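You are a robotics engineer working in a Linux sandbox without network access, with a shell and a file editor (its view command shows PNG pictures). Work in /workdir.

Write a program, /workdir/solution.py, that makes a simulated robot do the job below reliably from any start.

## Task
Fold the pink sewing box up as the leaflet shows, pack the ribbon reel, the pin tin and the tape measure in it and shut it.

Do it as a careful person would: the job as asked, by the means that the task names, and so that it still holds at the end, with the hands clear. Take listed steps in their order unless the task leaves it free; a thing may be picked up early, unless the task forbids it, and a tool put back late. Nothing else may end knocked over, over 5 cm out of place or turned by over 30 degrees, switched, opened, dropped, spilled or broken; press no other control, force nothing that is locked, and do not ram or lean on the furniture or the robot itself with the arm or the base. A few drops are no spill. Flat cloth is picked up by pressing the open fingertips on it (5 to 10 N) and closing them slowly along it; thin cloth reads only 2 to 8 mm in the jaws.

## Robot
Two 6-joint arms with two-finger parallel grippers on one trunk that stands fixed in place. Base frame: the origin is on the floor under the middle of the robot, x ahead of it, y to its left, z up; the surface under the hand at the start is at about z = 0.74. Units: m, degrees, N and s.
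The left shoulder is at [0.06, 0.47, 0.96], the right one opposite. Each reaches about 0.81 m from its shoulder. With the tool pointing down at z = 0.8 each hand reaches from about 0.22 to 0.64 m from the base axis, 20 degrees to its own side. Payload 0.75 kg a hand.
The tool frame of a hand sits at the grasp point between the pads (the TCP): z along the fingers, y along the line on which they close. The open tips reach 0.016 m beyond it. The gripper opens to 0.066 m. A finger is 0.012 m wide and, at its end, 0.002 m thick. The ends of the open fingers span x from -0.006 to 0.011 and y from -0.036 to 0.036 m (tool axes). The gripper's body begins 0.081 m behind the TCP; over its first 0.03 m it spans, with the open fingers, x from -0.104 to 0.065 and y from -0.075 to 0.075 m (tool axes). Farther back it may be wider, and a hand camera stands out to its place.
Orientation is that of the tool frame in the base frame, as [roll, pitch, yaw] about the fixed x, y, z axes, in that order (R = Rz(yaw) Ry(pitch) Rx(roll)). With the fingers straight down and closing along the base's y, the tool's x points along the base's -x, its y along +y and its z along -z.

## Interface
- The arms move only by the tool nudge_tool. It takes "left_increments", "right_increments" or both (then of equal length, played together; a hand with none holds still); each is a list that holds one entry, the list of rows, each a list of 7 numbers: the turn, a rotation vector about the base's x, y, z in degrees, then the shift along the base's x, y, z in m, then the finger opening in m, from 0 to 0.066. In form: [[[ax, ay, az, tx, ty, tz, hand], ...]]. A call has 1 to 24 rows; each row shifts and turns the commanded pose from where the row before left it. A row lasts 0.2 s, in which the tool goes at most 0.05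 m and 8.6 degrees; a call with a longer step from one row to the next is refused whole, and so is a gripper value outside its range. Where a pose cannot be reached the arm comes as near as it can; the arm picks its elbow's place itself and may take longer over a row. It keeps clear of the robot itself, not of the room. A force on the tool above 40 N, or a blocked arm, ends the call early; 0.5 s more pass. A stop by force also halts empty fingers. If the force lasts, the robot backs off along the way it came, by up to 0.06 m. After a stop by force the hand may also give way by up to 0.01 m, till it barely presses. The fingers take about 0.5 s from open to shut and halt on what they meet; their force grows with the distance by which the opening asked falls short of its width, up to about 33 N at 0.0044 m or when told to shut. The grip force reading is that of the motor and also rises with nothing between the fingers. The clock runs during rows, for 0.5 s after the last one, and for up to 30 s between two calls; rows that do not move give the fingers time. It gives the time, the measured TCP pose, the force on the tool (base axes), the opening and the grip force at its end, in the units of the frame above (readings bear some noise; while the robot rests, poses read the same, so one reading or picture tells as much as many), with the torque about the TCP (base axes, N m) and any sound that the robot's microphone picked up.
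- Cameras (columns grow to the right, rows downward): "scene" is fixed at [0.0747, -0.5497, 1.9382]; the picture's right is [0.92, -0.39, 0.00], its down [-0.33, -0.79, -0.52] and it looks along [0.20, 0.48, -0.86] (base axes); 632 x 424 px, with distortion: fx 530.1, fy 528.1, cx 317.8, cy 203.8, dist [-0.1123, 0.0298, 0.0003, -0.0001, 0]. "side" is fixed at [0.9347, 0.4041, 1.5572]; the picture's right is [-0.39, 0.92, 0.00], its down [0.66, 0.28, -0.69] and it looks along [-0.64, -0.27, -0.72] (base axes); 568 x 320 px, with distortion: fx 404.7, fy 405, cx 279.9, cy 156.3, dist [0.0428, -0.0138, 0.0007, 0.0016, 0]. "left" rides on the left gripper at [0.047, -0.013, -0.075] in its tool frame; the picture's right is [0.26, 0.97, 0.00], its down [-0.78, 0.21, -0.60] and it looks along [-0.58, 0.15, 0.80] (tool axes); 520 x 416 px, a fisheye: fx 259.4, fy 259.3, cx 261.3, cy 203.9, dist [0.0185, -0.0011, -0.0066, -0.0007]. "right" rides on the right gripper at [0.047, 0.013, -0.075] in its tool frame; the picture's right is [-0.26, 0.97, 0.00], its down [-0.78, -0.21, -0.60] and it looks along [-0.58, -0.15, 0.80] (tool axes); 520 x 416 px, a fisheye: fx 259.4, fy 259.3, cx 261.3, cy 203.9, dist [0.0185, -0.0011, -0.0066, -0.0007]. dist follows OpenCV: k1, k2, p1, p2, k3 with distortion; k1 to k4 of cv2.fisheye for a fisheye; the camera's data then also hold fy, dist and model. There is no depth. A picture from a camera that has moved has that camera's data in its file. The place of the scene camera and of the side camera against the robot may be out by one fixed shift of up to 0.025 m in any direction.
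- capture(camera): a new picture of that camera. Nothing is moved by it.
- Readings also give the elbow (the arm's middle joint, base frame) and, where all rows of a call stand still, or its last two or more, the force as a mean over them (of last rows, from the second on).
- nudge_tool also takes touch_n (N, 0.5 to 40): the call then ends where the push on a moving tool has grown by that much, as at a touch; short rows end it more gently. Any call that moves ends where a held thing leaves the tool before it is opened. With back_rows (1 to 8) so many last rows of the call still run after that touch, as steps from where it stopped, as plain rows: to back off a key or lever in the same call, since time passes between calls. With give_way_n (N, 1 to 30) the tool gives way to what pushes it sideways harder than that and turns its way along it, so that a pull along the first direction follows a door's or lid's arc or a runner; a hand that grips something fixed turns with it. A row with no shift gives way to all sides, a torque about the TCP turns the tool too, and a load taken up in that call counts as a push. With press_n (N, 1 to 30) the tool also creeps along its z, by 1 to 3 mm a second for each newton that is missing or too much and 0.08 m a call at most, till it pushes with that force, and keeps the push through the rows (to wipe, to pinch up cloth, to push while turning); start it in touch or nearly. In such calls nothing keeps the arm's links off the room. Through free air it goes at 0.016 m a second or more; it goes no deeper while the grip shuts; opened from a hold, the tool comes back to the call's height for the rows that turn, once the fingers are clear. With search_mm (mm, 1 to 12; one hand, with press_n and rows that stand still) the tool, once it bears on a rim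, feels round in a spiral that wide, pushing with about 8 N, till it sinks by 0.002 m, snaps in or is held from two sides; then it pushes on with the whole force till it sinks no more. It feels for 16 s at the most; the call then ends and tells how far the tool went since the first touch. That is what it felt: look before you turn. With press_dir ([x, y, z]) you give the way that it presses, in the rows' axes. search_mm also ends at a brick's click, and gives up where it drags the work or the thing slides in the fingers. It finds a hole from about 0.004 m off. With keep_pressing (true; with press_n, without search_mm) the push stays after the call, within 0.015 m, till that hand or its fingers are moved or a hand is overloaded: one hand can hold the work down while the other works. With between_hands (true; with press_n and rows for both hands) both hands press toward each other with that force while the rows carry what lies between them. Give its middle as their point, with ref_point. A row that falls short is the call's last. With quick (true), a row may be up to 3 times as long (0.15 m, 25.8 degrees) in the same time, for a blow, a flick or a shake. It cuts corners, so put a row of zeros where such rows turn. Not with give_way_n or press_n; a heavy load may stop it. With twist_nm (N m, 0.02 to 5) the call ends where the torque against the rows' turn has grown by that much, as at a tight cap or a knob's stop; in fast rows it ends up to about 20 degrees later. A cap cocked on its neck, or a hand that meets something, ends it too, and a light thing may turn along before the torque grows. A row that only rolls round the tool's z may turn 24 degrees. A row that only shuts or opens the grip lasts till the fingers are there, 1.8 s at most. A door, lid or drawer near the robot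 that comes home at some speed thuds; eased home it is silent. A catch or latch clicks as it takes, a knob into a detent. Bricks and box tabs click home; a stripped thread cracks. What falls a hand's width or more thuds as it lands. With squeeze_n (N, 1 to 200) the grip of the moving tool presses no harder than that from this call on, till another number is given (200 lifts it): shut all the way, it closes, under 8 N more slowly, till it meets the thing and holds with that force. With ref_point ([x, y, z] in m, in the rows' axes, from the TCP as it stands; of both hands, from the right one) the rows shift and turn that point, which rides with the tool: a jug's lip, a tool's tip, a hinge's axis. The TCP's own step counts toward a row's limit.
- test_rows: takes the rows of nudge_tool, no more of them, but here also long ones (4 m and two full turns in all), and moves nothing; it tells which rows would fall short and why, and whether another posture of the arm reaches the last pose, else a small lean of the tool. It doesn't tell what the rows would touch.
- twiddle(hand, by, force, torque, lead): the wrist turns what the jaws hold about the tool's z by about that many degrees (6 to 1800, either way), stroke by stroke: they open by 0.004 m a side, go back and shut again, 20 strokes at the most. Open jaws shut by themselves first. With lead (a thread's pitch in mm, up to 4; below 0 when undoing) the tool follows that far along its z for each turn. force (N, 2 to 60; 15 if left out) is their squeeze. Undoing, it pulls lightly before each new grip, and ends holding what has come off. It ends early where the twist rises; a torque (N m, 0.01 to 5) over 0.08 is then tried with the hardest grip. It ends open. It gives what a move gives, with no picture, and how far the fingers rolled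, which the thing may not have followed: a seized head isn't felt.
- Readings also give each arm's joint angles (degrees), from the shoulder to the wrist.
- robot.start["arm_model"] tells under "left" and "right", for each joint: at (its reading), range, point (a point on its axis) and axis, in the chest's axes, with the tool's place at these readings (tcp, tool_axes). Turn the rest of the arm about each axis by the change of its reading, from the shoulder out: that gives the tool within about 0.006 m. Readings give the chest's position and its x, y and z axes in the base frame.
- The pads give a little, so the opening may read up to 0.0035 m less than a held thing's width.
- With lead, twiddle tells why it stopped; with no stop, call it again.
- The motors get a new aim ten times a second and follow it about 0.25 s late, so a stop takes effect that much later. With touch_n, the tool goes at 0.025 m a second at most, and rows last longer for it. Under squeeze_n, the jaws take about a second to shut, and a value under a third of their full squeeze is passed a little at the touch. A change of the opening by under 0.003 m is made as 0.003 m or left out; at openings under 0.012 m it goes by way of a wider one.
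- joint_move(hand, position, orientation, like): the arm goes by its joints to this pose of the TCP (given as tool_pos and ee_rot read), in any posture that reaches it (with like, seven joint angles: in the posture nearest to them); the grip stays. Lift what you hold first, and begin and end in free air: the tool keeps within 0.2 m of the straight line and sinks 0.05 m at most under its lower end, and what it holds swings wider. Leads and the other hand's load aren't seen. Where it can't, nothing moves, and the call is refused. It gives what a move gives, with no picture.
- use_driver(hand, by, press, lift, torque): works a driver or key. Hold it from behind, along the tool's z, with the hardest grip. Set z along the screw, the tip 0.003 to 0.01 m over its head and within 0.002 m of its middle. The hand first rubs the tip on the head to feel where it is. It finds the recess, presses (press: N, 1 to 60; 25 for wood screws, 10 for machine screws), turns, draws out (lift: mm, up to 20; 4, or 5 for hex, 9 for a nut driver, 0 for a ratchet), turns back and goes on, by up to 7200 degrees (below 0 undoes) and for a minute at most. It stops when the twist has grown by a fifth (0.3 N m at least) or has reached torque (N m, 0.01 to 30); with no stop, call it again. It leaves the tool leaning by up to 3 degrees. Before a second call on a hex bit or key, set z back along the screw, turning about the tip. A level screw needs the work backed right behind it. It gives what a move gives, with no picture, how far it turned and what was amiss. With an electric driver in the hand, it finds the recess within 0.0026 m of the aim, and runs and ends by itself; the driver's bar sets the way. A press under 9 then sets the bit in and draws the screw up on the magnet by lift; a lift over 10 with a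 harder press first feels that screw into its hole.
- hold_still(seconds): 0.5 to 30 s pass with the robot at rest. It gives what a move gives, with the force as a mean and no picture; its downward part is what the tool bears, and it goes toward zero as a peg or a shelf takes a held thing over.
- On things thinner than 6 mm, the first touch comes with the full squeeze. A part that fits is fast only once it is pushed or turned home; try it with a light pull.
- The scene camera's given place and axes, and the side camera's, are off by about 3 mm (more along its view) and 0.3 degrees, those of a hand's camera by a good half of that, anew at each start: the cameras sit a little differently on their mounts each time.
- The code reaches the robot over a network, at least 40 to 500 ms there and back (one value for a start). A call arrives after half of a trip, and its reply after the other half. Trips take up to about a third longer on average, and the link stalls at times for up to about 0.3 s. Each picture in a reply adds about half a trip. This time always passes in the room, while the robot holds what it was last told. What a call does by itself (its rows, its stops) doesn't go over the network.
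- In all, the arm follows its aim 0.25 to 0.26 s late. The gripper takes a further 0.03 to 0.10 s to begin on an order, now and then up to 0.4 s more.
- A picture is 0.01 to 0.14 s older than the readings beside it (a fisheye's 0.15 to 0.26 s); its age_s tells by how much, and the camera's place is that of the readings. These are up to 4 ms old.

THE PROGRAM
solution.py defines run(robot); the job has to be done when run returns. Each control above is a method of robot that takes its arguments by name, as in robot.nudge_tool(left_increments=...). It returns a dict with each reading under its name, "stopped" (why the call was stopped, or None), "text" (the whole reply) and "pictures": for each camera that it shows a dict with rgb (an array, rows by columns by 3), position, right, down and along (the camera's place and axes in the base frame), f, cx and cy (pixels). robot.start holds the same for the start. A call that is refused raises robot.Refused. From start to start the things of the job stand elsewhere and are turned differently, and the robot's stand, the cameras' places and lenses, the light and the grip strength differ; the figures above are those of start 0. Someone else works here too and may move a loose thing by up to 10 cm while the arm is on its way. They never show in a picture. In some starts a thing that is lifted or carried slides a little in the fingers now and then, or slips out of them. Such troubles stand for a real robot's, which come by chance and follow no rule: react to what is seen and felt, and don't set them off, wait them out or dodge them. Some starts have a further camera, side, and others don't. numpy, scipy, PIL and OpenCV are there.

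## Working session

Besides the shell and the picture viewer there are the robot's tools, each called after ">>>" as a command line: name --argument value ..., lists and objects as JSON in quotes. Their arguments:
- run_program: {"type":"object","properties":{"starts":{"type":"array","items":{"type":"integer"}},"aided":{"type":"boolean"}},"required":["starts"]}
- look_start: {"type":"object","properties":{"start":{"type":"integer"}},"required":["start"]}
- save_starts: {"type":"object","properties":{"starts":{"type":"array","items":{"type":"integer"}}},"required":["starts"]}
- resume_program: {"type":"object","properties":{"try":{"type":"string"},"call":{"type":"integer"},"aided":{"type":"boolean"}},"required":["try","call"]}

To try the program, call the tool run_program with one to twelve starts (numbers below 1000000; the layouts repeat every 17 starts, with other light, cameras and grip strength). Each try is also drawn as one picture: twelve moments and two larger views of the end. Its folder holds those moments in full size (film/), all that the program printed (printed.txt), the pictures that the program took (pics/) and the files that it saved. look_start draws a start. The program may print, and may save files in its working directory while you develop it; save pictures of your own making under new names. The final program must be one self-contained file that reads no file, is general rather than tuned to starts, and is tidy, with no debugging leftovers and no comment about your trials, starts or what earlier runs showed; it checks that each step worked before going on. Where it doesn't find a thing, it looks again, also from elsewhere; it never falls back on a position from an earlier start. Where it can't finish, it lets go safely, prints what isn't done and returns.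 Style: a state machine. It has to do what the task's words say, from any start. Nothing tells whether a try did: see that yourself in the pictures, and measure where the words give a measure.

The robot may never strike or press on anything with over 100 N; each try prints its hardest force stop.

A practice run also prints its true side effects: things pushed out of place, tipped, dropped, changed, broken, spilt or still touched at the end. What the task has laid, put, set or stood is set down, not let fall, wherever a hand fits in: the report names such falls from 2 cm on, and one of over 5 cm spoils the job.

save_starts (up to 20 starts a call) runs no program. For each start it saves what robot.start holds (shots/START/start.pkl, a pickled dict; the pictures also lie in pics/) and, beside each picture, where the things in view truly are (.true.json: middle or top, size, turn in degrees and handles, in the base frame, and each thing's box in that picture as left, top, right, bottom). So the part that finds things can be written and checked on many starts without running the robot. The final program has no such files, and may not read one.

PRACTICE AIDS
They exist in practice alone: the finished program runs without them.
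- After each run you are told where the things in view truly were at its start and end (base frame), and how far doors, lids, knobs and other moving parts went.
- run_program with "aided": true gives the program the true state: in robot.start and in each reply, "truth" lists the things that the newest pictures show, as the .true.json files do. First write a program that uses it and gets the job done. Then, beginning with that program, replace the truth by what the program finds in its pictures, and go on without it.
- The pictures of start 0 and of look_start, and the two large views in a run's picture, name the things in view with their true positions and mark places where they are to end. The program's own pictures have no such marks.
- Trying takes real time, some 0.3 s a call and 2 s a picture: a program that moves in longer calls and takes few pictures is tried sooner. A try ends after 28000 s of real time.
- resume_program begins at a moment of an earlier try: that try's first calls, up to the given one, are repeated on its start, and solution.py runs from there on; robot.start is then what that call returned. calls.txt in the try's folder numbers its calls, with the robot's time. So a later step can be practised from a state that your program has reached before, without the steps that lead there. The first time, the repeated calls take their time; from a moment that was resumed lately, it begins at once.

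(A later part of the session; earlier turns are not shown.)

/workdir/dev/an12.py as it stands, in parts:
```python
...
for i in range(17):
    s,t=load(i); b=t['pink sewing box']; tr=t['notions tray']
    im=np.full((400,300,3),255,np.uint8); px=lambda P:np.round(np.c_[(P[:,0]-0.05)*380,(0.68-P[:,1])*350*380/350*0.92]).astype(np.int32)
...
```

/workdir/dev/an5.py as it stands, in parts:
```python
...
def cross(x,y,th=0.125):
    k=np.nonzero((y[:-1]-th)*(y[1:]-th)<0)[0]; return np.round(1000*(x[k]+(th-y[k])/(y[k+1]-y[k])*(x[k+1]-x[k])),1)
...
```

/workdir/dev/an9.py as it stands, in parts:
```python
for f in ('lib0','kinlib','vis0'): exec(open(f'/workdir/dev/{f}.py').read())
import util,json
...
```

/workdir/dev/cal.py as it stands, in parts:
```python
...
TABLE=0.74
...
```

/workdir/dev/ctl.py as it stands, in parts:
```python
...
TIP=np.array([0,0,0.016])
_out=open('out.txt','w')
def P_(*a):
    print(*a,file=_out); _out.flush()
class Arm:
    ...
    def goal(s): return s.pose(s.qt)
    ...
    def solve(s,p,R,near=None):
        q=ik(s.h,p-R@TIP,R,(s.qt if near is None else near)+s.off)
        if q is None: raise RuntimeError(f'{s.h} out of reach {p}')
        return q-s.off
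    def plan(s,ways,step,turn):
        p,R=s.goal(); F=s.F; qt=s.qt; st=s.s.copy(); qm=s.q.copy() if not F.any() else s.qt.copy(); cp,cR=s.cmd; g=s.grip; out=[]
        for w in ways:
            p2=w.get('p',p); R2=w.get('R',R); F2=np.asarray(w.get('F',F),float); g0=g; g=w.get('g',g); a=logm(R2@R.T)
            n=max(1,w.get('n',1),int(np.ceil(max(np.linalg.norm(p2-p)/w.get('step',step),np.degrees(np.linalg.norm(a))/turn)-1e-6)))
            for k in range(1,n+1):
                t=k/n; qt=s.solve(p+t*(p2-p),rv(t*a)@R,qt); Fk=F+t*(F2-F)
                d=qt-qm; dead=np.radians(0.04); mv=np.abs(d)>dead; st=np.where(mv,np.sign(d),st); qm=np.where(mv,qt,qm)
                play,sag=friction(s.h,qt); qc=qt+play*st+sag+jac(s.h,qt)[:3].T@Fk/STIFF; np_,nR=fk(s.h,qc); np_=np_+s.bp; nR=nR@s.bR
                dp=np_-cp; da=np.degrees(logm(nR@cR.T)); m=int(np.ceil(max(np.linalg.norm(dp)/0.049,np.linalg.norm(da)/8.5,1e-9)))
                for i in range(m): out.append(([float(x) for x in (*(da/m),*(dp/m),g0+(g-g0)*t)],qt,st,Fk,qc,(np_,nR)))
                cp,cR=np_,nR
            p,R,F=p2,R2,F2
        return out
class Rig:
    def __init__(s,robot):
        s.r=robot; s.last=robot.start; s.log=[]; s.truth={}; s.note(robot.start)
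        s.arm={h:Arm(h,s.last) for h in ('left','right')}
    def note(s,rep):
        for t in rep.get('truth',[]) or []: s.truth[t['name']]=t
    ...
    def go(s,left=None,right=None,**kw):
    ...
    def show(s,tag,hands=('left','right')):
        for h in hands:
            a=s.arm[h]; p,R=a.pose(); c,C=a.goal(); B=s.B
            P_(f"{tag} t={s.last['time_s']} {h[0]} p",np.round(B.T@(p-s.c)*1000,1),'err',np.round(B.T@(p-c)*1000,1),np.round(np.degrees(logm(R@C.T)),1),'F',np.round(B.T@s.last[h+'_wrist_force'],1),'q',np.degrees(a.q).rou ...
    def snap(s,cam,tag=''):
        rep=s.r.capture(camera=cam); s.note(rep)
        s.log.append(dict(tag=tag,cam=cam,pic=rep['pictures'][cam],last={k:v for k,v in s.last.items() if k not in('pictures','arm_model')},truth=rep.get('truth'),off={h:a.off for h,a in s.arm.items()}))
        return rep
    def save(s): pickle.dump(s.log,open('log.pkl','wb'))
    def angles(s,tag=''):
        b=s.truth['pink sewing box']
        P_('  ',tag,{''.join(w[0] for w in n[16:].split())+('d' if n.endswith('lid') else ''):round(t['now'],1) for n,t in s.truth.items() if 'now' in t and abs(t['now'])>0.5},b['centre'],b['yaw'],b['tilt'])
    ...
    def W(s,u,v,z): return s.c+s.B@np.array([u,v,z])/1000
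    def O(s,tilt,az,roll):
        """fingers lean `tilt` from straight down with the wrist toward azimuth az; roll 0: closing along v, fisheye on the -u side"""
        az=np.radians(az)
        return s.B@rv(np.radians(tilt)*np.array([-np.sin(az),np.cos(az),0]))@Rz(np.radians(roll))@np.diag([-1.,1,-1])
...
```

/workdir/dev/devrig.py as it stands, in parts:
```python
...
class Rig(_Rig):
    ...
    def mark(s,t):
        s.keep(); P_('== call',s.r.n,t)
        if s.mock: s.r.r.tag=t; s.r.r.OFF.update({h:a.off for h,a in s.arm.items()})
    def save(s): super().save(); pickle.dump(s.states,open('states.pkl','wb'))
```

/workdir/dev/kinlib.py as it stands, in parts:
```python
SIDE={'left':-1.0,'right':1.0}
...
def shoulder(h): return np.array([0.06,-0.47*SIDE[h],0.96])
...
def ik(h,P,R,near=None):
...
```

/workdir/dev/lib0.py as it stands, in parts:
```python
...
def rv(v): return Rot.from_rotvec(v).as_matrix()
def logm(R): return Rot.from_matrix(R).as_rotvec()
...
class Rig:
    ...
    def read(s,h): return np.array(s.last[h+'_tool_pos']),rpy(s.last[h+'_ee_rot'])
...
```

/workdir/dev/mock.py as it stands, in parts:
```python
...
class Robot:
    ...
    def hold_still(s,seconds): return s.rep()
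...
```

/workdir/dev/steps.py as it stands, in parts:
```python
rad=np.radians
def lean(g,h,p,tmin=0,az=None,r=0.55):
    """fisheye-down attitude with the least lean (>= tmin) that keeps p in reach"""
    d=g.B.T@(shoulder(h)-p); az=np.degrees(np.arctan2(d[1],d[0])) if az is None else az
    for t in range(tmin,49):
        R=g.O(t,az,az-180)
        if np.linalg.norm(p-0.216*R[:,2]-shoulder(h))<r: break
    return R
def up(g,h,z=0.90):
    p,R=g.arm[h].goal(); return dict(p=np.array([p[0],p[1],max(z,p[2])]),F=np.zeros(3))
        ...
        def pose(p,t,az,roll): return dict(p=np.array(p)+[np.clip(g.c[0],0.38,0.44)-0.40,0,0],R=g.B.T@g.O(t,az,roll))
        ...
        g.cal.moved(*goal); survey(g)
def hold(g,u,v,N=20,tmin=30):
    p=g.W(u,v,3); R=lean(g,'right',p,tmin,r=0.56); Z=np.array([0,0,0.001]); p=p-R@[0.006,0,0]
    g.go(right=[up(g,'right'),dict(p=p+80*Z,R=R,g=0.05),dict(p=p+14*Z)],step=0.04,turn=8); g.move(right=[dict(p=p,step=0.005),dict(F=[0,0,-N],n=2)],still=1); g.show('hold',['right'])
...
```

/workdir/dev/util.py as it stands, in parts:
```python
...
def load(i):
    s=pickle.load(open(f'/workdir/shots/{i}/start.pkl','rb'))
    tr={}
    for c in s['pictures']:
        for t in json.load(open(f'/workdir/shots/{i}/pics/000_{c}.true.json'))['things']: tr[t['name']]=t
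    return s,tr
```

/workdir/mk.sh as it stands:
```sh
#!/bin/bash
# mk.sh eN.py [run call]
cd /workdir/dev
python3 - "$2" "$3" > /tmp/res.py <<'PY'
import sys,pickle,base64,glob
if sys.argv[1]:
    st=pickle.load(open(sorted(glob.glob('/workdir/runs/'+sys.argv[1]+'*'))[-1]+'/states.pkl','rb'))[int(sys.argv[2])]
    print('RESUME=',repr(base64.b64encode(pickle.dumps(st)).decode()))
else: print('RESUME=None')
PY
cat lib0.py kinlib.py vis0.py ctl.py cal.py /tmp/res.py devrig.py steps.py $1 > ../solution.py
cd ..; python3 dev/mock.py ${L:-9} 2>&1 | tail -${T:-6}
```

```bash
cd /workdir && cat dev/mock.py && cat dev/cal.py dev/vis0.py && cat dev/e11.py && cat runs/019_start15/out.txt | grep call
```

```text
import sys,runpy,os,copy,numpy as np
sys.path.insert(0,'/workdir/dev')
from util import load
from scipy.spatial.transform import Rotation as Rot
os.makedirs('/tmp/mock',exist_ok=True); os.chdir('/tmp/mock')
M=runpy.run_path('/workdir/solution.py')
from scipy.spatial import cKDTree
OFF={h:np.zeros(6) for h in ('left','right')}
def blk(x,y,z,st=10):
    a=[np.linspace(*r,max(2,int((r[1]-r[0])/st)+1)) for r in (x,y,z)]; G=np.stack(np.meshgrid(*a),-1).reshape(-1,3)
    return G[sum((G[:,i]==r[0])|(G[:,i]==r[1]) for i,r in enumerate((x,y,z)))>0]
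BODY=np.vstack([blk((-35,30),(-76,76),(88,125)),blk((-112,-35),(-24,24),(112,160)),blk((30,65),(-25,25),(85,125)),blk((-32,32),(-32,32),(125,250))])
FING=np.vstack([blk((-6-21*min(z,57)/57,6+21*min(z,57)/57),(0,2+24*min(z,57)/57),(z,z+.01),8) for z in range(0,90,8)])
def cloud(h,q,w):
    p,R,A,O=M['chain'](h,q); P=np.vstack([BODY,FING+[0,w*500,0],FING*[1,-1,1]-[0,w*500,0]])*[1,1,-1]/1000+[0,0,0.016]; return p+P@R.T,O
class Robot:
    class Refused(Exception): pass
    def __init__(s,i):
        st,tr=load(i); st=dict(st); st['truth']=list(tr.values()); s.start=st; s.cur={k:v for k,v in st.items() if k!='pictures'}
        if M.get('RESUME'):
            import pickle,base64; z=pickle.loads(base64.b64decode(M['RESUME'])); st.update(z['last']); s.cur.update(z['last']); st['truth']=list(z['truth'].values()); s.cur['truth']=st['truth']
        s.cmd={h:(np.array(st[h+'_tool_pos']),M['rpy'](st[h+'_ee_rot'])) for h in ('left','right')}; s.q={h:M['qread'](st,h) for h in s.cmd}; s.n=0; s.tag=''
        if M.get('RESUME'): s.cmd={h:z['arm'][h]['cmd'] for h in s.cmd}
    def rep(s):
        for h in s.cmd:
            p,R=M['fk'](h,s.q[h]); s.cur[h+'_tool_pos']=list(p); s.cur[h+'_ee_rot']=list(Rot.from_matrix(R).as_euler('xyz',degrees=True)); s.cur[h+'_joint angles']=list(np.insert(np.degrees(s.q[h]),2,0))
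        s.cur['stopped']=None; s.cur['text']='chest axes\n'; return dict(s.cur)
    def nudge_tool(s,left_increments=None,right_increments=None,**kw):
        s.n+=1; play=np.radians([0.14,1.1,0.35,0.2,0.2,0.2])
        n=len((left_increments or right_increments)[0]); assert 1<=n<=24; warn={}
        for k in range(n):
            for h,r in (('left',left_increments),('right',right_increments)):
                if r is None: continue
                x=r[0][k]; assert len(r[0])==n
                assert np.linalg.norm(x[:3])<=8.6 and np.linalg.norm(x[3:6])<=0.05 and 0<=x[6]<=0.066,x
                p,R=s.cmd[h]; s.cmd[h]=(p+x[3:6],M['rv'](np.radians(x[:3]))@R); q=M['ik'](h,*s.cmd[h],s.q[h])
                if q is None: warn['UNREACH '+h]=1; continue
                d=np.degrees(q)
                if abs(d[4])<12 or d[1]>66 or d[4]>126 or d[4]<-105 or abs(d[3])>175 or abs(d[5])>175 or d[2]<12: warn['LIMIT '+h]=d.round()
                s.q[h]=np.clip(s.q[h],q-play,q+play); s.cur[h+'_opening']=x[6]
            C={h:cloud(h,s.q[h]+OFF[h],s.cur[h+'_opening'])[0] for h in s.q}; dd=cKDTree(C['left']).query(C['right'],distance_upper_bound=0.05)[0].min()
            if dd<0.022: warn['hands']=min(warn.get('hands',99),round(dd*1000))
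            for h,c in C.items():
                z=c[:len(BODY),2].min()-0.74
                if z<0.012: warn['table '+h]=min(warn.get('table '+h,99),round(z*1000))
                z=np.maximum(c[:,0]-0.175,c[:,2]-0.833).min()
                if z<0.012: warn['platform '+h]=min(warn.get('platform '+h,99),round(z*1000))
        if warn: print(s.n,s.tag,warn)
        s.cur['time_s']=round(s.cur['time_s']+0.2*n+0.7,1); return s.rep()
    def capture(s,camera): return dict(pictures={camera:s.start['pictures'].get(camera,s.start['pictures']['scene'])},truth=s.start['truth'],text='')
    def hold_still(s,seconds): return s.rep()
for i in sys.argv[1:]:
    r=Robot(int(i)%17); r.mock=True; r.OFF=OFF; M['run'](r); print('start',i,'calls',r.n,'time',r.cur['time_s'])
from scipy.optimize import least_squares
TABLE=0.74
def top_view(cam,pose,xs,ys,z):
    X,Y=np.meshgrid(xs,ys); uv=project(cam,np.stack([X,Y,np.full_like(X,z)],-1),pose); m=pinkness(cam)
    seen=sample(cam['v'],uv)>60
    return np.where(seen,np.where((sample(m,uv)>0.15)&(sample(cam['bg'],uv)>-0.15),1.,-1.),0).astype(np.float32)
def locate_blank(cams):
    res=0.006; xs=np.arange(-0.1,1.0,res); ys=np.arange(-0.6,0.95,res)
    M=sum(top_view(c,cam_pose(c),xs,ys,TABLE+0.003) for c in cams).clip(-1,1)
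    H=np.array(HALF)/1000; poly=np.vstack([H,H[::-1]*[-1,1]]); n=70; best=(-1e9,)
    for yaw in np.radians(np.arange(-180,180,3)):
        T=np.zeros((2*n+1,2*n+1),np.uint8); cv2.fillPoly(T,[np.round((poly@Rz(yaw)[:2,:2].T/res+n)*16).astype(np.int32)],1,shift=4)
        K=2.*T-cv2.dilate(T,np.ones((15,15),np.uint8)); S=cv2.filter2D(M,-1,K.astype(np.float32),borderType=cv2.BORDER_CONSTANT)
        j,i=np.unravel_index(S.argmax(),S.shape); best=max(best,(S[j,i]/np.abs(K).sum(),xs[i],ys[j],yaw))
    return best
def pose_info(cam,pose):
    Q,n,t=cam['obs']; o,C=pose; u0=project(cam,Q,pose); J=[]
    for j in range(6):
        e=np.zeros(6); e[j]=1e-5; J.append(((project(cam,Q,(o+e[:3],rv(e[3:])@C))-u0)*n).sum(1)/1e-5)
    J=np.array(J).T; return J.T@J/2.0**2
class Calib:
    def __init__(s,g):
        s.g=g; s.views=[]; s.x={h:np.zeros(12) for h in g.arm}; s.boxes=[]; s.PN=outline_points(HALF)
    def camera(s,h,q,mount,x=None):
        x=s.x[h] if x is None else x; p,R=fk(h,q+x[:6]); return p+R@(mount[0]+x[6:9]),R@rv(x[9:12])@mount[1]
    def look(s,h,tag='',keep=None):
        g=s.g
        if g.mock: return True
        P,N=s.PN; k=keep(P*1000) if keep else np.ones(len(P),bool); cam=g.snap(h,tag)['pictures'][h]; q=g.arm[h].q; p,R=fk(h,q); o,C=cam_pose(cam); mount=(R.T@(o-p),R.T@C)
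        o,C=s.camera(h,q,mount); pose,n,r=fit_flat(cam,(g.B.T@(o-g.c),g.B.T@C),P[k],N[k])
        P_('  look',h,tag,n,round(r,2))
        if n<50 or r>0.6: return False
        cov=np.linalg.inv(pose_info(cam,pose)+np.eye(6))+np.diag([0.0008]*3+[0.002]*3)**2
        s.views.append((h,q.copy(),mount,pose,np.linalg.cholesky(np.linalg.inv(cov)).T,len(s.boxes)-1)); s.solve(); return True
    def moved(s,x,y,yaw): s.boxes.append(np.array([x,y,yaw])); s.place()
    def place(s): b=s.boxes[-1]; s.g.c=np.array([b[0],b[1],TABLE]); s.g.B=Rz(b[2])
    def solve(s):
        sig=np.array([*np.radians([0.4,0.8,0.8,2,2,3]),*[0.0017]*3,*[0.003]*3]); b0=np.ravel(s.boxes)
        def res(z):
            x={'left':z[:12],'right':z[12:24]}; b=z[24:].reshape(-1,3); out=[z[:12]/sig,z[12:24]/sig,(z[24:]-b0)/0.2]
            for h,q,mount,(o,C),Wt,k in s.views:
                o2,C2=s.camera(h,q,mount,x[h]); B=Rz(b[k,2]); out.append(Wt@np.r_[B.T@(o2-[*b[k,:2],TABLE])-o,logm(B.T@C2@C.T)])
            return np.concatenate(out)
        r=least_squares(res,np.r_[s.x['left'],s.x['right'],b0],x_scale=0.01,loss='soft_l1',f_scale=3); z=r.x; s.res=r.fun
        s.x={'left':z[:12],'right':z[12:24]}; s.boxes=list(z[24:].reshape(-1,3)); s.place()
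        for h,a in s.g.arm.items(): a.off=s.x[h][:6].copy()
def aim(h,target,tilt,az,roll,dist):
    """hand pose whose camera looks at the target from dist away"""
    az=np.radians(az); R=rv(np.radians(tilt)*np.array([-np.sin(az),np.cos(az),0]))@Rz(np.radians(roll))@np.diag([-1.,1,-1])
    along=R@[-0.58,-0.15*SIDE[h],0.80]
    return dict(p=target-along*dist-R@[0.047,0.013*SIDE[h],-0.091],R=R)
from scipy.ndimage import map_coordinates
def project(cam,P,pose=None):
    o,C=pose if pose is not None else cam_pose(cam)
    x,y,z=np.moveaxis((np.asarray(P,float)-o)@C,-1,0); k=cam['dist']
    if cam['model']=='fisheye':
        r=np.hypot(x,y)+1e-12; t=np.arctan2(r,z); t2=t*t
        td=t*(1+t2*(k[0]+t2*(k[1]+t2*(k[2]+t2*k[3])))); a=x/r*td; b=y/r*td; bad=t>1.3
    else:
        a=x/z; b=y/z; r2=a*a+b*b; g=1+r2*(k[0]+r2*(k[1]+r2*k[4]))
        a,b=a*g+2*k[2]*a*b+k[3]*(r2+2*a*a), b*g+k[2]*(r2+2*b*b)+2*k[3]*a*b; bad=(z<=0)|(r2>1.2)
    uv=np.stack([cam['cx']+cam['f']*a,cam['cy']+cam['fy']*b],-1); uv[bad]=-1e4
    return uv
def cam_pose(cam):
    C=np.stack([cam['right'],cam['down'],cam['along']],1).astype(float); u,_,vt=np.linalg.svd(C)
    return np.array(cam['position'],float),u@vt
def pinkness(cam):
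    if 'm' not in cam:
        c=cv2.GaussianBlur(cam['rgb'].astype(np.float32),(0,0),0.7)+3
        cam['m']=np.log(c[...,0]*c[...,2]/c[...,1]**2); cam['v']=c.max(2); cam['bg']=np.log(c[...,2]/c[...,1]); cam['lg']=np.log(c[...,0])
    return cam['m']
def sample(img,uv,cval=0): return map_coordinates(img,[uv[...,1],uv[...,0]],order=1,cval=cval)
HALF=[(0,-200.5),(33,-200.5),(33,-203.3),(68.5,-203.3),(68.5,-200.2),(86.8,-200),(89.3,-153),(95,-152.6),(129.5,-152.6),(139.4,-133),(139.4,-94),(141,-93),(141,93),(139,94),(139,130),(129,150),(95,150),(90,151),(104,160),(113,170),(121,183),(126.5,197),(126.5,307),(86,323.5),(81,329),(70,370.5),(0,370.5)]
def outline_points(half,step=0.005):
    H=np.array(half)/1000; poly=np.vstack([H,H[::-1]*[-1,1]]); P=[];N=[]
    for a,b in zip(poly[:-1],poly[1:]):
        L=np.linalg.norm(b-a)
        if L<0.012: continue
        t=(b-a)/L
        for s in np.linspace(0.004,L-0.004,max(1,int(L/step))): P.append([*(a+s*t),0]); N.append([t[1],-t[0],0])
    return np.array(P),np.array(N)
def fit_flat(cam,pose,P,N,ranges=(30,30,20,12,6,4,3,3)):
    m=pinkness(cam); o,C=pose
    for rng in ranges:
        Q=P.copy(); Q[:,2]=np.where(((o-P)*N).sum(1)>0,0.002,0.003)
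        uv=project(cam,Q,(o,C)); T=np.cross([0,0,1],N)
        t=project(cam,Q+1e-3*T,(o,C))-uv; n=np.c_[t[:,1],-t[:,0]]; n/=np.linalg.norm(n,axis=1)[:,None]+1e-9
        n*=np.sign(((project(cam,Q+1e-3*N,(o,C))-uv)*n).sum(1))[:,None]
        s=np.arange(-rng-3,rng+3.01,0.5); pts=uv[:,None]+s[None,:,None]*n[:,None]
        M=sample(m,pts); Vv=sample(cam['v'],pts)
        ins,out=M[:,:-12],M[:,12:]; ok=(ins>0.2)&(out<0.05)&(Vv[:,:-12]>55)&(Vv[:,12:]>55)
        gr=(M[:,4:-8]-M[:,8:-4])*ok; k=gr.argmax(1); i=np.arange(len(P)); good=gr[i,k]>0.1
        w=np.maximum(gr-0.6*gr[i,k][:,None],0)*(np.abs(np.arange(gr.shape[1])-k[:,None])<5); d=(w*s[6:-6]).sum(1)/(w.sum(1)+1e-9)
        if good.sum()<20: return (o,C),0,99
        tgt=uv+d[:,None]*n; Qg,ng,tg=Q[good],n[good],tgt[good]
        for it in range(4):
            u0=project(cam,Qg,(o,C)); r=((tg-u0)*ng).sum(1); J=[]
            for j in range(6):
                e=np.zeros(6); e[j]=1e-5; J.append(((project(cam,Qg,(o+e[:3],rv(e[3:])@C))-u0)*ng).sum(1)/1e-5)
            J=np.array(J).T; sc=max(0.4,1.5*np.median(np.abs(r))); W=1/(1+(r/sc)**2)
            dx=np.linalg.solve(J.T@(J*W[:,None])+np.diag([1e3]*3+[50]*3)*sc**2,J.T@(W*r)); o=o+dx[:3]; C=rv(dx[3:])@C
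    k=np.abs(r)<1.0; cam['obs']=(Qg[k],ng[k],tg[k])
    return (o,C),int((np.abs(r)<1.2).sum()),float(np.median(np.abs(r)))
def box_pose(t):
    return np.array([t['centre'][0],t['centre'][1],0.74]),Rz(np.radians(t['yaw']))

CREASES=[((-85,96.5),(85,96.5)),((-80,146.2),(80,146.2)),((-75,329),(75,329)),((-25,-96.5),(25,-96.5))]+[((k*a[0],a[1]),(k*b[0],b[1])) for k in (1,-1) for a,b in [((91.5,-85),(91.5,85)),((86,160),(86,318)),((100,93.2),(135,93.2)),((100,-93.2),(135,-93.2))]]
def run(robot):
    g=Rig(robot)
    try:
        calibrate(g); g.move(right=[dict(p=np.array([0.33,-0.22,0.98]))],step=0.04)
        drag(g,(0.40,0.14,0))
        hold(g,-20,-70); side(g,1); g.snap('scene'); g.snap('left','far')
        g.move(right=[dict(F=[0,0,0]),up(g,'right',0.82)]); g.cal.moved(*g.cal.boxes[-1]); survey(g,lambda P:(P[:,0]<88)|(P[:,1]>152))
        hold(g,10,-80); side(g,-1,v0=40,out=12); g.snap('scene')
        g.move(right=[dict(F=[0,0,0]),up(g,'right',0.86)]); g.cal.moved(*g.cal.boxes[-1]); survey(g,lambda P:(abs(P[:,0])<88)|(P[:,1]>152))
        g.mark('sides')
    finally: g.save()
== call 2 cal
== call 15 drag (0, 0)
== call 23 drag (30, 290)
== call 33 side1
== call 53 side-1
== call 71 sides
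```

```bash
cd /workdir && python3 - <<'EOF'
s=open('dev/steps.py').read()
i=s.index("def hold(g")
s=s[:i]+'''Z=np.array([0,0,1.]); OTHER={'left':'right','right':'left'}
def dirn(az): return np.array([np.cos(rad(az)),np.sin(rad(az)),0])
def release(g,h,z=0.86):
    p,R=g.arm[h].goal(); g.move(**{h:[dict(F=[0,0,0],n=2),dict(p=p+0.02*Z,step=0.008),dict(p=np.array([p[0],p[1],z]))]})
def hold(g,h,u,v,N=20,tmin=30,gap=0.05,az=None):
    p=g.W(u,v,3); R=lean(g,h,p,tmin,az,r=0.56); p=p-R@[0.006,0,0]
    g.go(**{h:[up(g,h,0.86),dict(p=p+0.08*Z,R=R,g=gap),dict(p=p+0.014*Z)]},step=0.04,turn=8); g.move(**{h:[dict(p=p,step=0.005),dict(F=[0,0,-N],n=2)]},still=1); g.show('hold',[h])
class Edge:
    """one fingertip at an edge of the card that faces azimuth az; s is measured outward from the edge"""
    def __init__(e,g,h,u,v,az,out,tmin=0,r=0.55,side=None):
        e.g,e.h=g,h; e.P=g.W(u,v,0); e.D=g.B@dirn(az); e.dz=0; e.ds=0; e.out=out
        e.azs=az+90*(side or np.sign((shoulder(h)-e.P)@g.B@dirn(az+90))); e.axis=np.cross(Z,e.D)
        for e.t in range(tmin,49):
            R=e.att(out); e.y=33*np.sign(R[:,1]@e.D); e.x=6*(e.t>0)
            if np.linalg.norm(e.at(12,0)['p']-0.216*R[:,2]-shoulder(h))<r: break
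    def att(e,out): return rv(rad(out)*e.axis)@e.g.O(e.t,e.azs,e.azs-180)
    def at(e,s,z,out=None,**k): return dict(at(e.P+((s+e.ds)*e.D+(z+e.dz)*Z)/1000,e.att(e.out if out is None else out),e.y,e.x),**k)
    def arc(e,L,th,r,N,T=0,**k):
        a=rad(th); return e.at(r*np.cos(a)+1.5*np.sin(a)-L,1.5+r*np.sin(a)-1.5*np.cos(a),F=-N*e.D+T*(np.cos(a)*Z-np.sin(a)*e.D),**k)
    def now(e):
        p,R=e.g.arm[e.h].pose(); d=(p+R@np.array([e.x,e.y,0])/1000-e.P)*1000; return np.array([d@e.D-e.ds,d[2]-e.dz])
    def move(e,ways,brace=None,**k):
        o=OTHER[e.h]; more={} if brace is None else {o:[dict(F=brace*e.D+e.g.arm[o].F[2]*Z,n=3)]}
        return e.g.move(**{e.h:ways},**more,still=1,**k)
    def land(e,s=12):
        g=e.g; g.go(**{e.h:[up(g,e.h,0.86),e.at(s,110,g=0.066),e.at(s,14,step=0.025)]},step=0.04,turn=8)
        g.move(**{e.h:[e.at(s,-3,step=0.004)]},still=2); e.dz=e.now()[1]; e.say('down')
    def say(e,t): P_(t,e.now().round(1),'t',e.t,'dz',round(e.dz,1),'F',np.round(e.g.B.T@e.g.last[e.h+'_wrist_force']),end=' '); e.g.angles()
def precrease(g,h,sg,v,out,N=8,top=28):
    """h lifts the edge on side sg; the other hand holds the opposite flap"""
    g.mark(f'precrease {sg}'); hold(g,OTHER[h],-sg*108,v,gap=0.012,tmin=25)
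    e=Edge(g,h,sg*141,v,90-90*sg,out,20); e.land(); L=232.5
    e.move([e.at(12,0,F=-2*Z),e.at(0,0,step=0.003),e.at(0,0,F=-N*e.D-Z,n=3)],brace=0.6*N); e.say('push'); e.ds=e.now()[0]
    e.move([e.arc(L,th,L,N,step=0.005) for th in (3,7,12)]); e.say(12)
    e.move([e.arc(L,th,L,N,step=0.008) for th in (16,20,24,top)]+[dict(n=8)]); e.say(top)
    e.move([e.arc(L,th,L,N/2,step=0.015) for th in (22,15,8)]+[e.at(12,28,F=[0,0,0]),e.at(12,110)],brace=0); e.say('off')
    release(g,OTHER[h]); g.angles()
def side(g,h,sg,v,out,N=7,secs=7):
    g.mark(f'side {sg}'); hold(g,OTHER[h],-sg*5,60 if h=='right' else -55,gap=0.04)
    e=Edge(g,h,sg*141,v,90-90*sg,out,20); e.land(); L=49.5
    e.move([e.at(12,0,F=-2*Z),e.at(-5,0,step=0.003,F=-3*e.D-Z)],brace=0.5*N); e.say('in')
    e.move([e.arc(L,th,r,n,t,step=0.005) for th,r,n,t in ((15,42,N,2),(30,40,N,4),(45,38,5,4))]); e.say(45)
    e.move([e.arc(L,th,r,n,4,step=0.007) for th,r,n in ((60,37,3),(75,36,1),(90,36,0),(110,36,0),(125,36,0))]); e.say(125)
    e.move([e.arc(L,th,36,0,5,step=0.006) for th in (135,142)]); e.say(142); g.r.hold_still(seconds=secs); g.snap(h,'held'); g.angles('held')
    e.move([e.arc(L,th,38,0,step=0.012) for th in (125,100,75,60)]+[e.at(-23,70),e.at(-23,120)],brace=0); e.say('off')
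    release(g,OTHER[h])
'''
open('dev/steps.py','w').write(s)
s=open('dev/ctl.py').read()
s=s.replace("def P_(*a):\n    print(*a,file=_out)","def P_(*a,**k):\n    print(*a,file=_out,**k)")
open('dev/ctl.py','w').write(s)
EOF
cat > dev/e15.py <<'EOF'
def run(robot):
    g=Rig(robot)
    try:
        release(g,'right')
        precrease(g,'left',1,0,15); precrease(g,'right',-1,0,8)
        side(g,'right',-1,-30,8); side(g,'left',1,25,15); g.snap('scene')
        g.mark('sides')
    finally: g.save()
EOF
L=15 T=40 ./mk.sh e15.py 019 33
```

```text
4 precrease 1 {'platform right': 10}
5 precrease 1 {'platform right': 10}
6 precrease 1 {'platform right': 10}
7 precrease 1 {'platform right': 10}
8 precrease 1 {'platform right': 10}
16 precrease -1 {'platform right': 9}
17 precrease -1 {'platform right': 10}
18 precrease -1 {'platform right': 10}
19 precrease -1 {'platform right': 8}
20 precrease -1 {'platform right': 8, 'hands': 14}
21 precrease -1 {'hands': 1}
22 precrease -1 {'hands': 2}
23 precrease -1 {'hands': 4}
25 side -1 {'hands': 4, 'LIMIT left': array([ 38.,  28., 124.,   7.,   1.,  -3.])}
26 side -1 {'LIMIT left': array([ 38.,  25., 124.,   1.,   2.,   4.]), 'hands': 5}
27 side -1 {'LIMIT left': array([ 38.,  31., 124.,  -0.,   1.,   5.]), 'hands': 5}
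28 side -1 {'hands': 22, 'platform right': 10}
29 side -1 {'platform right': 11}
30 side -1 {'platform right': 9}
31 side -1 {'platform right': 6}
32 side -1 {'LIMIT left': array([ 38.,  32., 125.,  -0.,   1.,   5.]), 'platform right': 7, 'hands': 21}
34 side -1 {'hands': 11}
35 side -1 {'hands': 7}
36 side -1 {'LIMIT left': array([ 38.,  31., 124.,  -0.,   1.,   5.]), 'hands': 10}
37 side -1 {'LIMIT left': array([ 38.,  16., 123.,  -0.,  11.,   4.]), 'hands': 19}
38 side 1 {'hands': 4}
41 side 1 {'table right': 9}
42 side 1 {'table right': 9}
43 side 1 {'table right': 9}
44 side 1 {'table right': 9}
45 side 1 {'table right': 9}
46 side 1 {'table right': 9}
47 side 1 {'table right': 9}
48 side 1 {'table right': 9}
49 side 1 {'table right': 9}
50 side 1 {'table right': 9}
51 side 1 {'table right': 9}
start 15 calls 51 time 169.5
```

```bash
cd /workdir && cat dev/util.py | head -20; python3 - <<'EOF'
import sys; sys.path.insert(0,'dev')
from util import load
import numpy as np, cv2
ns={}
exec(''.join(open(f'dev/{f}.py').read() for f in ('lib0','kinlib','vis0')),ns)
ims=[]
for i in range(17):
    st,tr=load(i)
    print(i,[ (n,t['centre'],t.get('yaw'),t.get('size')) for n,t in tr.items() if 'pink' not in n and n not in('ribbon reel','pin tin','tape measure','notions tray')][:0], 'side' in st['pictures'],end='; ')
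    cam=st['pictures']['scene']; res=0.004
    xs=np.arange(0.85,0.05,-res); ys=np.arange(0.7,-0.5,-res); X,Y=np.meshgrid(xs,ys,indexing='ij')
    uv=ns['project'](cam,np.stack([X,Y,np.full_like(X,0.74)],-1)).astype(np.float32)
    im=cv2.remap(cam['rgb'],uv[...,0],uv[...,1],cv2.INTER_LINEAR)
    for x in (0.2,0.3,0.4,0.5,0.6): r=int((0.85-x)/res); im[r,::3]=(255,255,0)
    for y in (0,0.2,0.4): r=int((0.7-y)/res); im[::3,r]=(255,255,0)
    cv2.putText(im,str(i),(5,20),0,0.7,(0,255,0),2); ims.append(im)
while len(ims)%5: ims.append(ims[0]*0)
cv2.imwrite('v/a.png',np.vstack([np.hstack(ims[i:i+5]) for i in range(0,20,5)])[...,::-1])
EOF
```

```text
import cv2,numpy as np,json,pickle
def project(cam,P):
    P=np.asarray(P,float); d=P-np.asarray(cam['position'])
    x=d@np.asarray(cam['right']); y=d@np.asarray(cam['down']); z=d@np.asarray(cam['along'])
    k=cam['dist']
    if cam['model']=='fisheye':
        r=np.hypot(x,y)+1e-12; t=np.arctan2(r,z); t2=t*t
        td=t*(1+t2*(k[0]+t2*(k[1]+t2*(k[2]+t2*k[3]))))
        a=x/r*td; b=y/r*td
        bad=t>1.35
    else:
        a=x/z; b=y/z; r2=a*a+b*b; g=1+r2*(k[0]+r2*(k[1]+r2*k[4]))
        a,b=a*g+2*k[2]*a*b+k[3]*(r2+2*a*a), b*g+k[2]*(r2+2*b*b)+2*k[3]*a*b
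        bad=(z<=0)|(r2>1.2)
    uv=np.stack([cam['cx']+cam['f']*a,cam['cy']+cam['fy']*b],-1)
    uv[bad]=-1e4
    return uv
def rectify(cam,c,yaw,z,ur,vr,res):
    u=np.arange(ur[0],ur[1],res); v=np.arange(vr[1],vr[0],-res)
    U,V=np.meshgrid(u,v); cs,sn=np.cos(yaw),np.sin(yaw)
0 [] True; 1 [] True; 2 [] True; 3 [] True; 4 [] True; 5 [] True; 6 [] True; 7 [] True; 8 [] True; 9 [] True; 10 [] True; 11 [] True; 12 [] True; 13 [] True; 14 [] True; 15 [] True; 16 [] True; 
```

View /workdir/v/a.png

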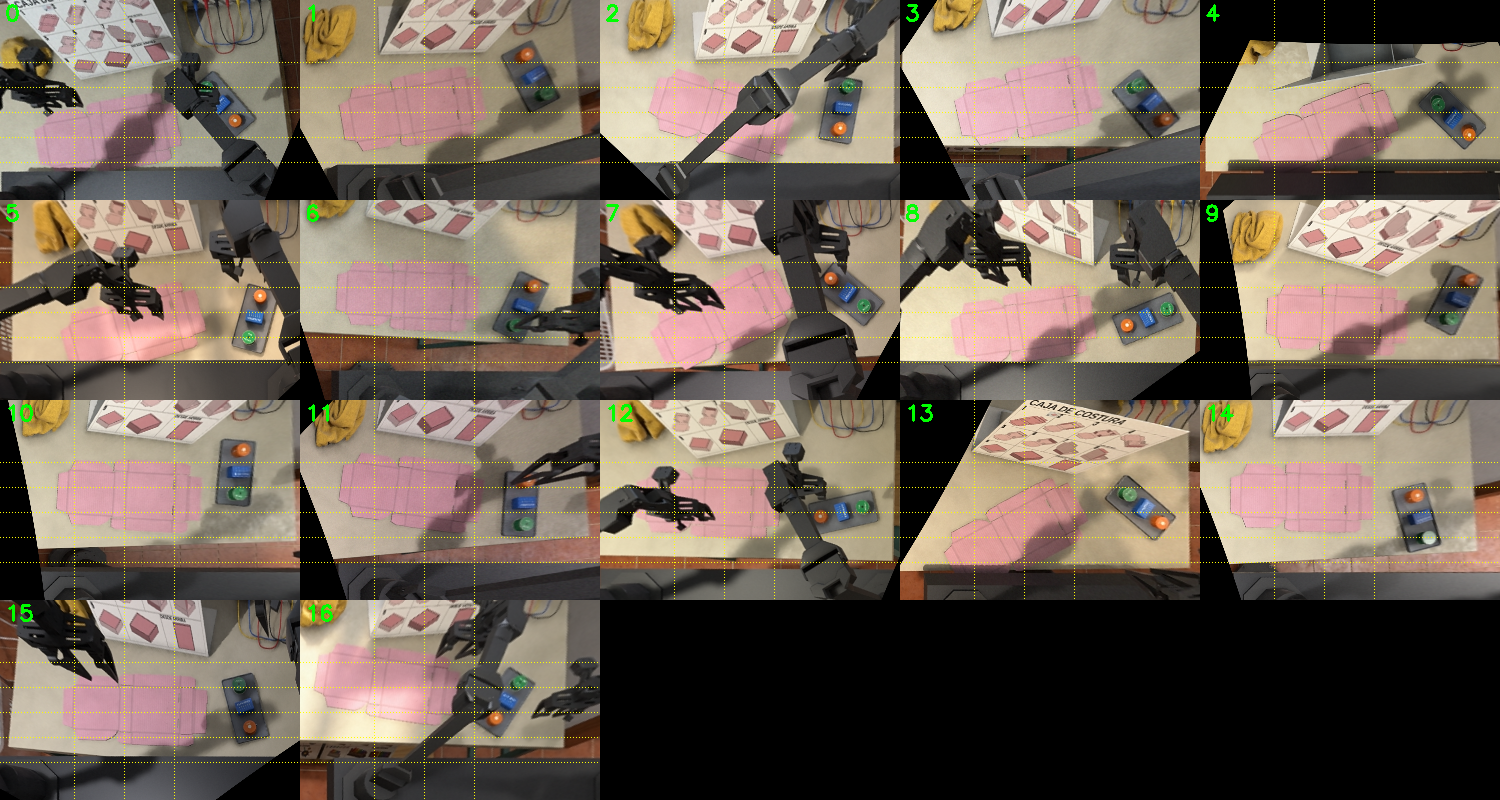

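```bash
cd /workdir && python3 - <<'EOF'
s=open('dev/ctl.py').read()
s=s.replace("""            p2=w.get('p',p); R2=w.get('R',R); F2=np.asarray(w.get('F',F),float); g0=g; g=w.get('g',g); a=logm(R2@R.T)
            n=max(1,w.get('n',1),int(np.ceil(max(np.linalg.norm(p2-p)/w.get('step',step),np.degrees(np.linalg.norm(a))/turn)-1e-6)))
            for k in range(1,n+1):
                t=k/n; qt=s.solve(p+t*(p2-p),rv(t*a)@R,qt); Fk=F+t*(F2-F)
""","""            p2=w.get('p',p); R2=w.get('R',R); F2=np.asarray(w.get('F',F),float); g0=g; g=w.get('g',g); a=logm(R2@R.T); q0=qt; q2=s.solve(p2,R2)
            n=max(1,w.get('n',1),int(np.ceil(max(np.linalg.norm(p2-p)/w.get('step',step),np.degrees(max(np.linalg.norm(a),0.6*np.abs(q2-q0).max()))/turn)-1e-6)))
            for k in range(1,n+1):
                t=k/n; qt=q0+t*(q2-q0) if w.get('joints') else s.solve(p+t*(p2-p),rv(t*a)@R); Fk=F+t*(F2-F)
""")
s=s.replace("q=ik(s.h,p-R@TIP,R,(s.qt if near is None else near)+s.off)","q=ik(s.h,p-R@TIP,R)")
s+='''
from scipy.spatial import cKDTree
def block(x,y,z,st=14):
    G=np.stack(np.meshgrid(*[np.linspace(*r,max(2,int((r[1]-r[0])/st)+1)) for r in (x,y,z)]),-1).reshape(-1,3)
    return G[sum((G[:,i]==r[0])|(G[:,i]==r[1]) for i,r in enumerate((x,y,z)))>1]
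BODY=np.vstack([block((-35,30),(-76,76),(88,125)),block((-112,-35),(-24,24),(112,160)),block((30,65),(-25,25),(85,125)),block((-32,32),(-32,32),(125,250))])
FING=np.array([(x*(6+21*min(z,57)/57),y*(2+24*min(z,57)/57),z) for z in range(0,90,12) for x in (-1,0,1) for y in (0,1)])
def cloud(p,R,gap):
    F=FING+[0,gap*500,0]; return p+(np.vstack([BODY,F,F*[1,-1,1]])*[1,1,-1]/1000)@R.T
def margins(h,p,R,gap,tree=None,off=np.zeros(6)):
    q=ik(h,p-R@TIP,R)
    if q is None: return {'reach':-99}
    q=np.degrees(q-off); C=cloud(p,R,gap)
    m=dict(reach=(0.572-np.linalg.norm(p-0.216*R[:,2]-shoulder(h)))*1000,q1=(65-q[1])*4,sing=(q[4]-12)*2,q4=(122-q[4])*2,roll=170-max(abs(q[3]),abs(q[5])),
        table=(C[:len(BODY),2].min()-TABLE)*1000-4,platform=np.maximum(C[:,0]-0.175,C[:,2]-0.833).min()*1000)
    if tree is not None: m['hand']=tree.query(C,distance_upper_bound=0.06)[0].min()*1000-14
    return m
def choose(g,h,options,poses,avoid=None,cap=14,tag=''):
    """option = (cost,*args); the one whose poses keep the best margins wins"""
    tree=None if avoid is None else cKDTree(np.vstack([cloud(*k) for k in avoid])); best=(-1e9,)
    for o in sorted(options,key=lambda o:o[0]):
        if cap-o[0]<=best[0]: break
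        m=(cap,'ok')
        for k in poses(*o[1:]):
            m=min(m,min((v,n) for n,v in margins(h,*k,tree,g.arm[h].off).items()))
            if m[0]-o[0]<=best[0]: break
        if m[0]-o[0]>best[0]: best=(m[0]-o[0],m,o[1:])
    P_('  choose',tag,h,np.round(best[2],1),round(best[1][0]),best[1][1]); g.worst.append((round(best[1][0]),best[1][1],tag))
    return best[2]
'''
s=s.replace("s.r=robot; s.last=robot.start; s.log=[]; s.truth={}; s.note(robot.start)\n        s.arm","s.r=robot; s.last=robot.start; s.log=[]; s.truth={}; s.worst=[]; s.note(robot.start)\n        s.arm")
open('dev/ctl.py','w').write(s)
s=open('dev/steps.py').read()
i=s.index("Z=np.array([0,0,1.]); OTHER")
s=s[:i]+'''Z=np.array([0,0,1.]); OTHER={'left':'right','right':'left'}; HIGH=0.87
def dirn(az): return np.array([np.cos(rad(az)),np.sin(rad(az)),0])
def key(w,gap): return w['p'],w['R'],gap
def above(w,z=HIGH,**k): return dict(p=np.array([*w['p'][:2],max(z,w['p'][2])]),R=w['R'],**k)
def parked(g,h):
    s=SIDE[h]; return dict(p=np.array([0.36,g.c[1]+0.03-0.27*s,0.95]),R=g.B.T@g.O(8,-110*s,70*s),joints=True)
def park(g,*hands):
    g.move(**{h:[up(g,h,HIGH),parked(g,h)] for h in hands},step=0.045,turn=8)
def arrive(g,h,w,gap,z=HIGH):
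    g.go(**{h:[up(g,h,z),above(w,z,g=gap,joints=True),w]},step=0.04,turn=8)
def release(g,h):
    p,R=g.arm[h].goal(); g.move(**{h:[dict(F=[0,0,0],n=2),dict(p=p+0.02*Z,step=0.008),above(dict(p=p,R=R))]})
def hold(g,h,spots,gap,avoid=None,N=20):
    def pose(u,v,t,az): return at(g.W(u,v,3),g.O(t,az,az-180),0,6*(t>0))
    d=g.B.T@(shoulder(h)-g.c); az0=np.degrees(np.arctan2(d[1],d[0]))
    w=pose(*choose(g,h,[(2*i+abs(t-20)*0.08+abs(a)*0.04,u,v,t,az0+a) for i,(u,v) in enumerate(spots) for t in range(0,50,6) for a in range(-60,61,15)],lambda *o:[key(pose(*o),gap)],avoid,tag='hold'))
    arrive(g,h,dict(w,p=w['p']+0.014*Z),gap); g.move(**{h:[dict(w,step=0.005),dict(F=[0,0,-N],n=2)]},still=1); g.show('hold',[h])
class Edge:
    """one fingertip at an edge of the card that faces azimuth az; s is measured outward from the edge"""
    def __init__(e,g,h,spots,az,out,track,tag='edge'):
        e.g,e.h=g,h; e.D=g.B@dirn(az); e.dz=0; e.ds=0; e.axis=np.cross(Z,e.D); e.az=az
        def poses(*o): e.setup(*o); return [key(e.at(*sz),0.066) for sz in track]
        opts=[(i+abs(o-out)*0.5+abs(t-20)*0.06,u,v,o,t,side) for i,(u,v) in enumerate(spots) for o in (out+8,out,out-4,out-8,out-12) if o>2 for t in range(0,50,4) for side in (1,-1)]
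        e.keys=poses(*choose(g,h,opts,poses,tag=tag))
    def setup(e,u,v,out,t,side):
        e.u,e.v=u,v; e.P=e.g.W(u,v,0); e.out,e.t=out,t; e.azs=e.az+90*side; e.y=33*np.sign(e.att(out)[:,1]@e.D); e.x=6*(t>0)
    def att(e,out): return rv(rad(out)*e.axis)@e.g.O(e.t,e.azs,e.azs-180)
    def at(e,s,z,out=None,**k): return dict(at(e.P+((s+e.ds)*e.D+(z+e.dz)*Z)/1000,e.att(e.out if out is None else out),e.y,e.x),**k)
    def arc(e,L,th,r,N,T=0,**k):
        a=rad(th); return e.at(r*np.cos(a)+1.5*np.sin(a)-L,1.5+r*np.sin(a)-1.5*np.cos(a),F=-N*e.D+T*(np.cos(a)*Z-np.sin(a)*e.D),**k)
    def now(e):
        p,R=e.g.arm[e.h].pose(); d=(p+R@np.array([e.x,e.y,0])/1000-e.P)*1000; return np.array([d@e.D-e.ds,d[2]-e.dz])
    def move(e,ways,brace=None,**k):
        o=OTHER[e.h]; more={} if brace is None else {o:[dict(F=brace*e.D+e.g.arm[o].F[2]*Z,n=3)]}
        return e.g.move(**{e.h:ways},**more,still=1,**k)
    def land(e,s=10):
        arrive(e.g,e.h,e.at(s,14),0.066); e.g.move(**{e.h:[e.at(s,-3,step=0.004)]},still=2); e.dz=e.now()[1]; e.say('down')
    def say(e,t): P_(t,e.now().round(1),'dz',round(e.dz,1),'F',np.round(e.g.B.T@e.g.last[e.h+'_wrist_force']),end=' '); e.g.angles()
def precrease(g,sg,N=8,top=28):
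    """one hand lifts the edge on side sg; the other holds the opposite flap"""
    h='left' if sg>0 else 'right'; L=232.5; g.mark(f'precrease {sg}'); park(g,h)
    e=Edge(g,h,[(sg*141,sg*v) for v in (20,40,60)],90-90*sg,16,[(10,0),(-28,110)]); hold(g,OTHER[h],[(-sg*110,e.v)],0.008,e.keys); e.land()
    e.move([e.at(10,0,F=-2*Z),e.at(0,0,step=0.003),e.at(0,0,F=-N*e.D-Z,n=3)],brace=0.6*N); e.say('push'); e.ds=e.now()[0]
    e.move([e.arc(L,th,L,N,step=0.005) for th in (3,7,12)]); e.say(12)
    e.move([e.arc(L,th,L,N,step=0.008) for th in (16,20,24,top)]+[dict(n=8)]); e.say(top)
    e.move([e.arc(L,th,L,N/2,step=0.015) for th in (22,15,8)]+[e.at(10,28,F=[0,0,0]),e.at(10,110)],brace=0); e.say('off')
    release(g,OTHER[h]); g.angles()
def side(g,sg,N=7,secs=7):
    h='left' if sg>0 else 'right'; L=49.5; g.mark(f'side {sg}'); park(g,h)
    e=Edge(g,h,[(sg*141,sg*v) for v in (20,40,60)],90-90*sg,16,[(10,0),(-45,38),(-78,23)]); hold(g,OTHER[h],[(-sg*u,-sg*v) for u,v in ((0,50),(25,50),(25,65),(45,65))],0.04,e.keys); e.land()
    e.move([e.at(10,0,F=-2*Z),e.at(-5,0,step=0.003,F=-3*e.D-Z)],brace=0.5*N); e.say('in')
    e.move([e.arc(L,th,r,n,t,step=0.005) for th,r,n,t in ((15,42,N,2),(30,40,N,4),(45,38,5,4))]); e.say(45)
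    e.move([e.arc(L,th,r,n,4,step=0.007) for th,r,n in ((60,37,3),(75,36,1),(90,36,0),(110,36,0),(125,36,0))]); e.say(125)
    e.move([e.arc(L,th,36,0,5,step=0.006) for th in (135,142)]); e.say(142); g.r.hold_still(seconds=secs); g.snap(h,'held'); g.angles('held')
    e.move([e.arc(L,th,38,0,step=0.012) for th in (125,100,75,60)]+[e.at(-23,70),e.at(-23,120)],brace=0); e.say('off')
    release(g,OTHER[h])
'''
open('dev/steps.py','w').write(s)
s=open('dev/devrig.py').read()
s=s.replace("def save(s): super().save();","def save(s):\n        if s.mock: print([w for w in s.worst if w[0]<8])\n        super().save();")
open('dev/devrig.py','w').write(s)
EOF
cat > dev/e15.py <<'EOF'
def run(robot):
    g=Rig(robot)
    try:
        release(g,'right')
        precrease(g,-1); precrease(g,1)
        side(g,1); side(g,-1); park(g,'left','right'); g.snap('scene')
        g.mark('sides')
    finally: g.save()
EOF
time L=15 T=40 ./mk.sh e15.py 019 33; grep choose /tmp/mock/out.txt
```

```text
10 precrease -1 {'hands': 21}
11 precrease -1 {'hands': 1}
12 precrease -1 {'hands': 2}
13 precrease -1 {'hands': 12}
18 precrease 1 {'table right': 1, 'platform right': 9}
19 precrease 1 {'table right': 1, 'platform right': 9}
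20 precrease 1 {'table right': 1, 'platform right': 9}
21 precrease 1 {'table right': 1, 'platform right': 9}
22 precrease 1 {'table right': 1, 'platform right': 9}
23 precrease 1 {'table right': 1}
24 precrease 1 {'table right': 1}
25 precrease 1 {'table right': 1}
26 precrease 1 {'table right': 1, 'platform right': 9}
27 precrease 1 {'table right': 1, 'platform right': 10}
32 side 1 {'table right': -4}
33 side 1 {'table right': -4}
34 side 1 {'table right': -4}
35 side 1 {'table right': -4}
36 side 1 {'table right': -4}
37 side 1 {'table right': -4}
38 side 1 {'table right': -4}
39 side 1 {'table right': -4}
40 side 1 {'table right': -4}
41 side 1 {'table right': -4}
42 side 1 {'table right': -4}
53 side -1 {'hands': 18}
54 side -1 {'hands': 11}
[]
start 15 calls 57 time 184.3
  choose edge right [-141  -20    4   28    1] 14 ok
  choose hold left [110.  -20.   18.  136.3] 14 ok
  choose edge left [141  20  16  28   1] 14 ok
  choose hold right [-110.    20.    36.  -102.8] 14 ok
  choose edge left [141  20  16  28   1] 14 ok
  choose hold right [   0.   -50.    36.  -132.8] 14 ok
  choose edge right [-141  -40    4   28    1] 14 ok
  choose hold left [ 25.   50.   24.  106.3] 14 ok
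real	0m2.255s
user	0m2.015s
sys	0m0.195s
```

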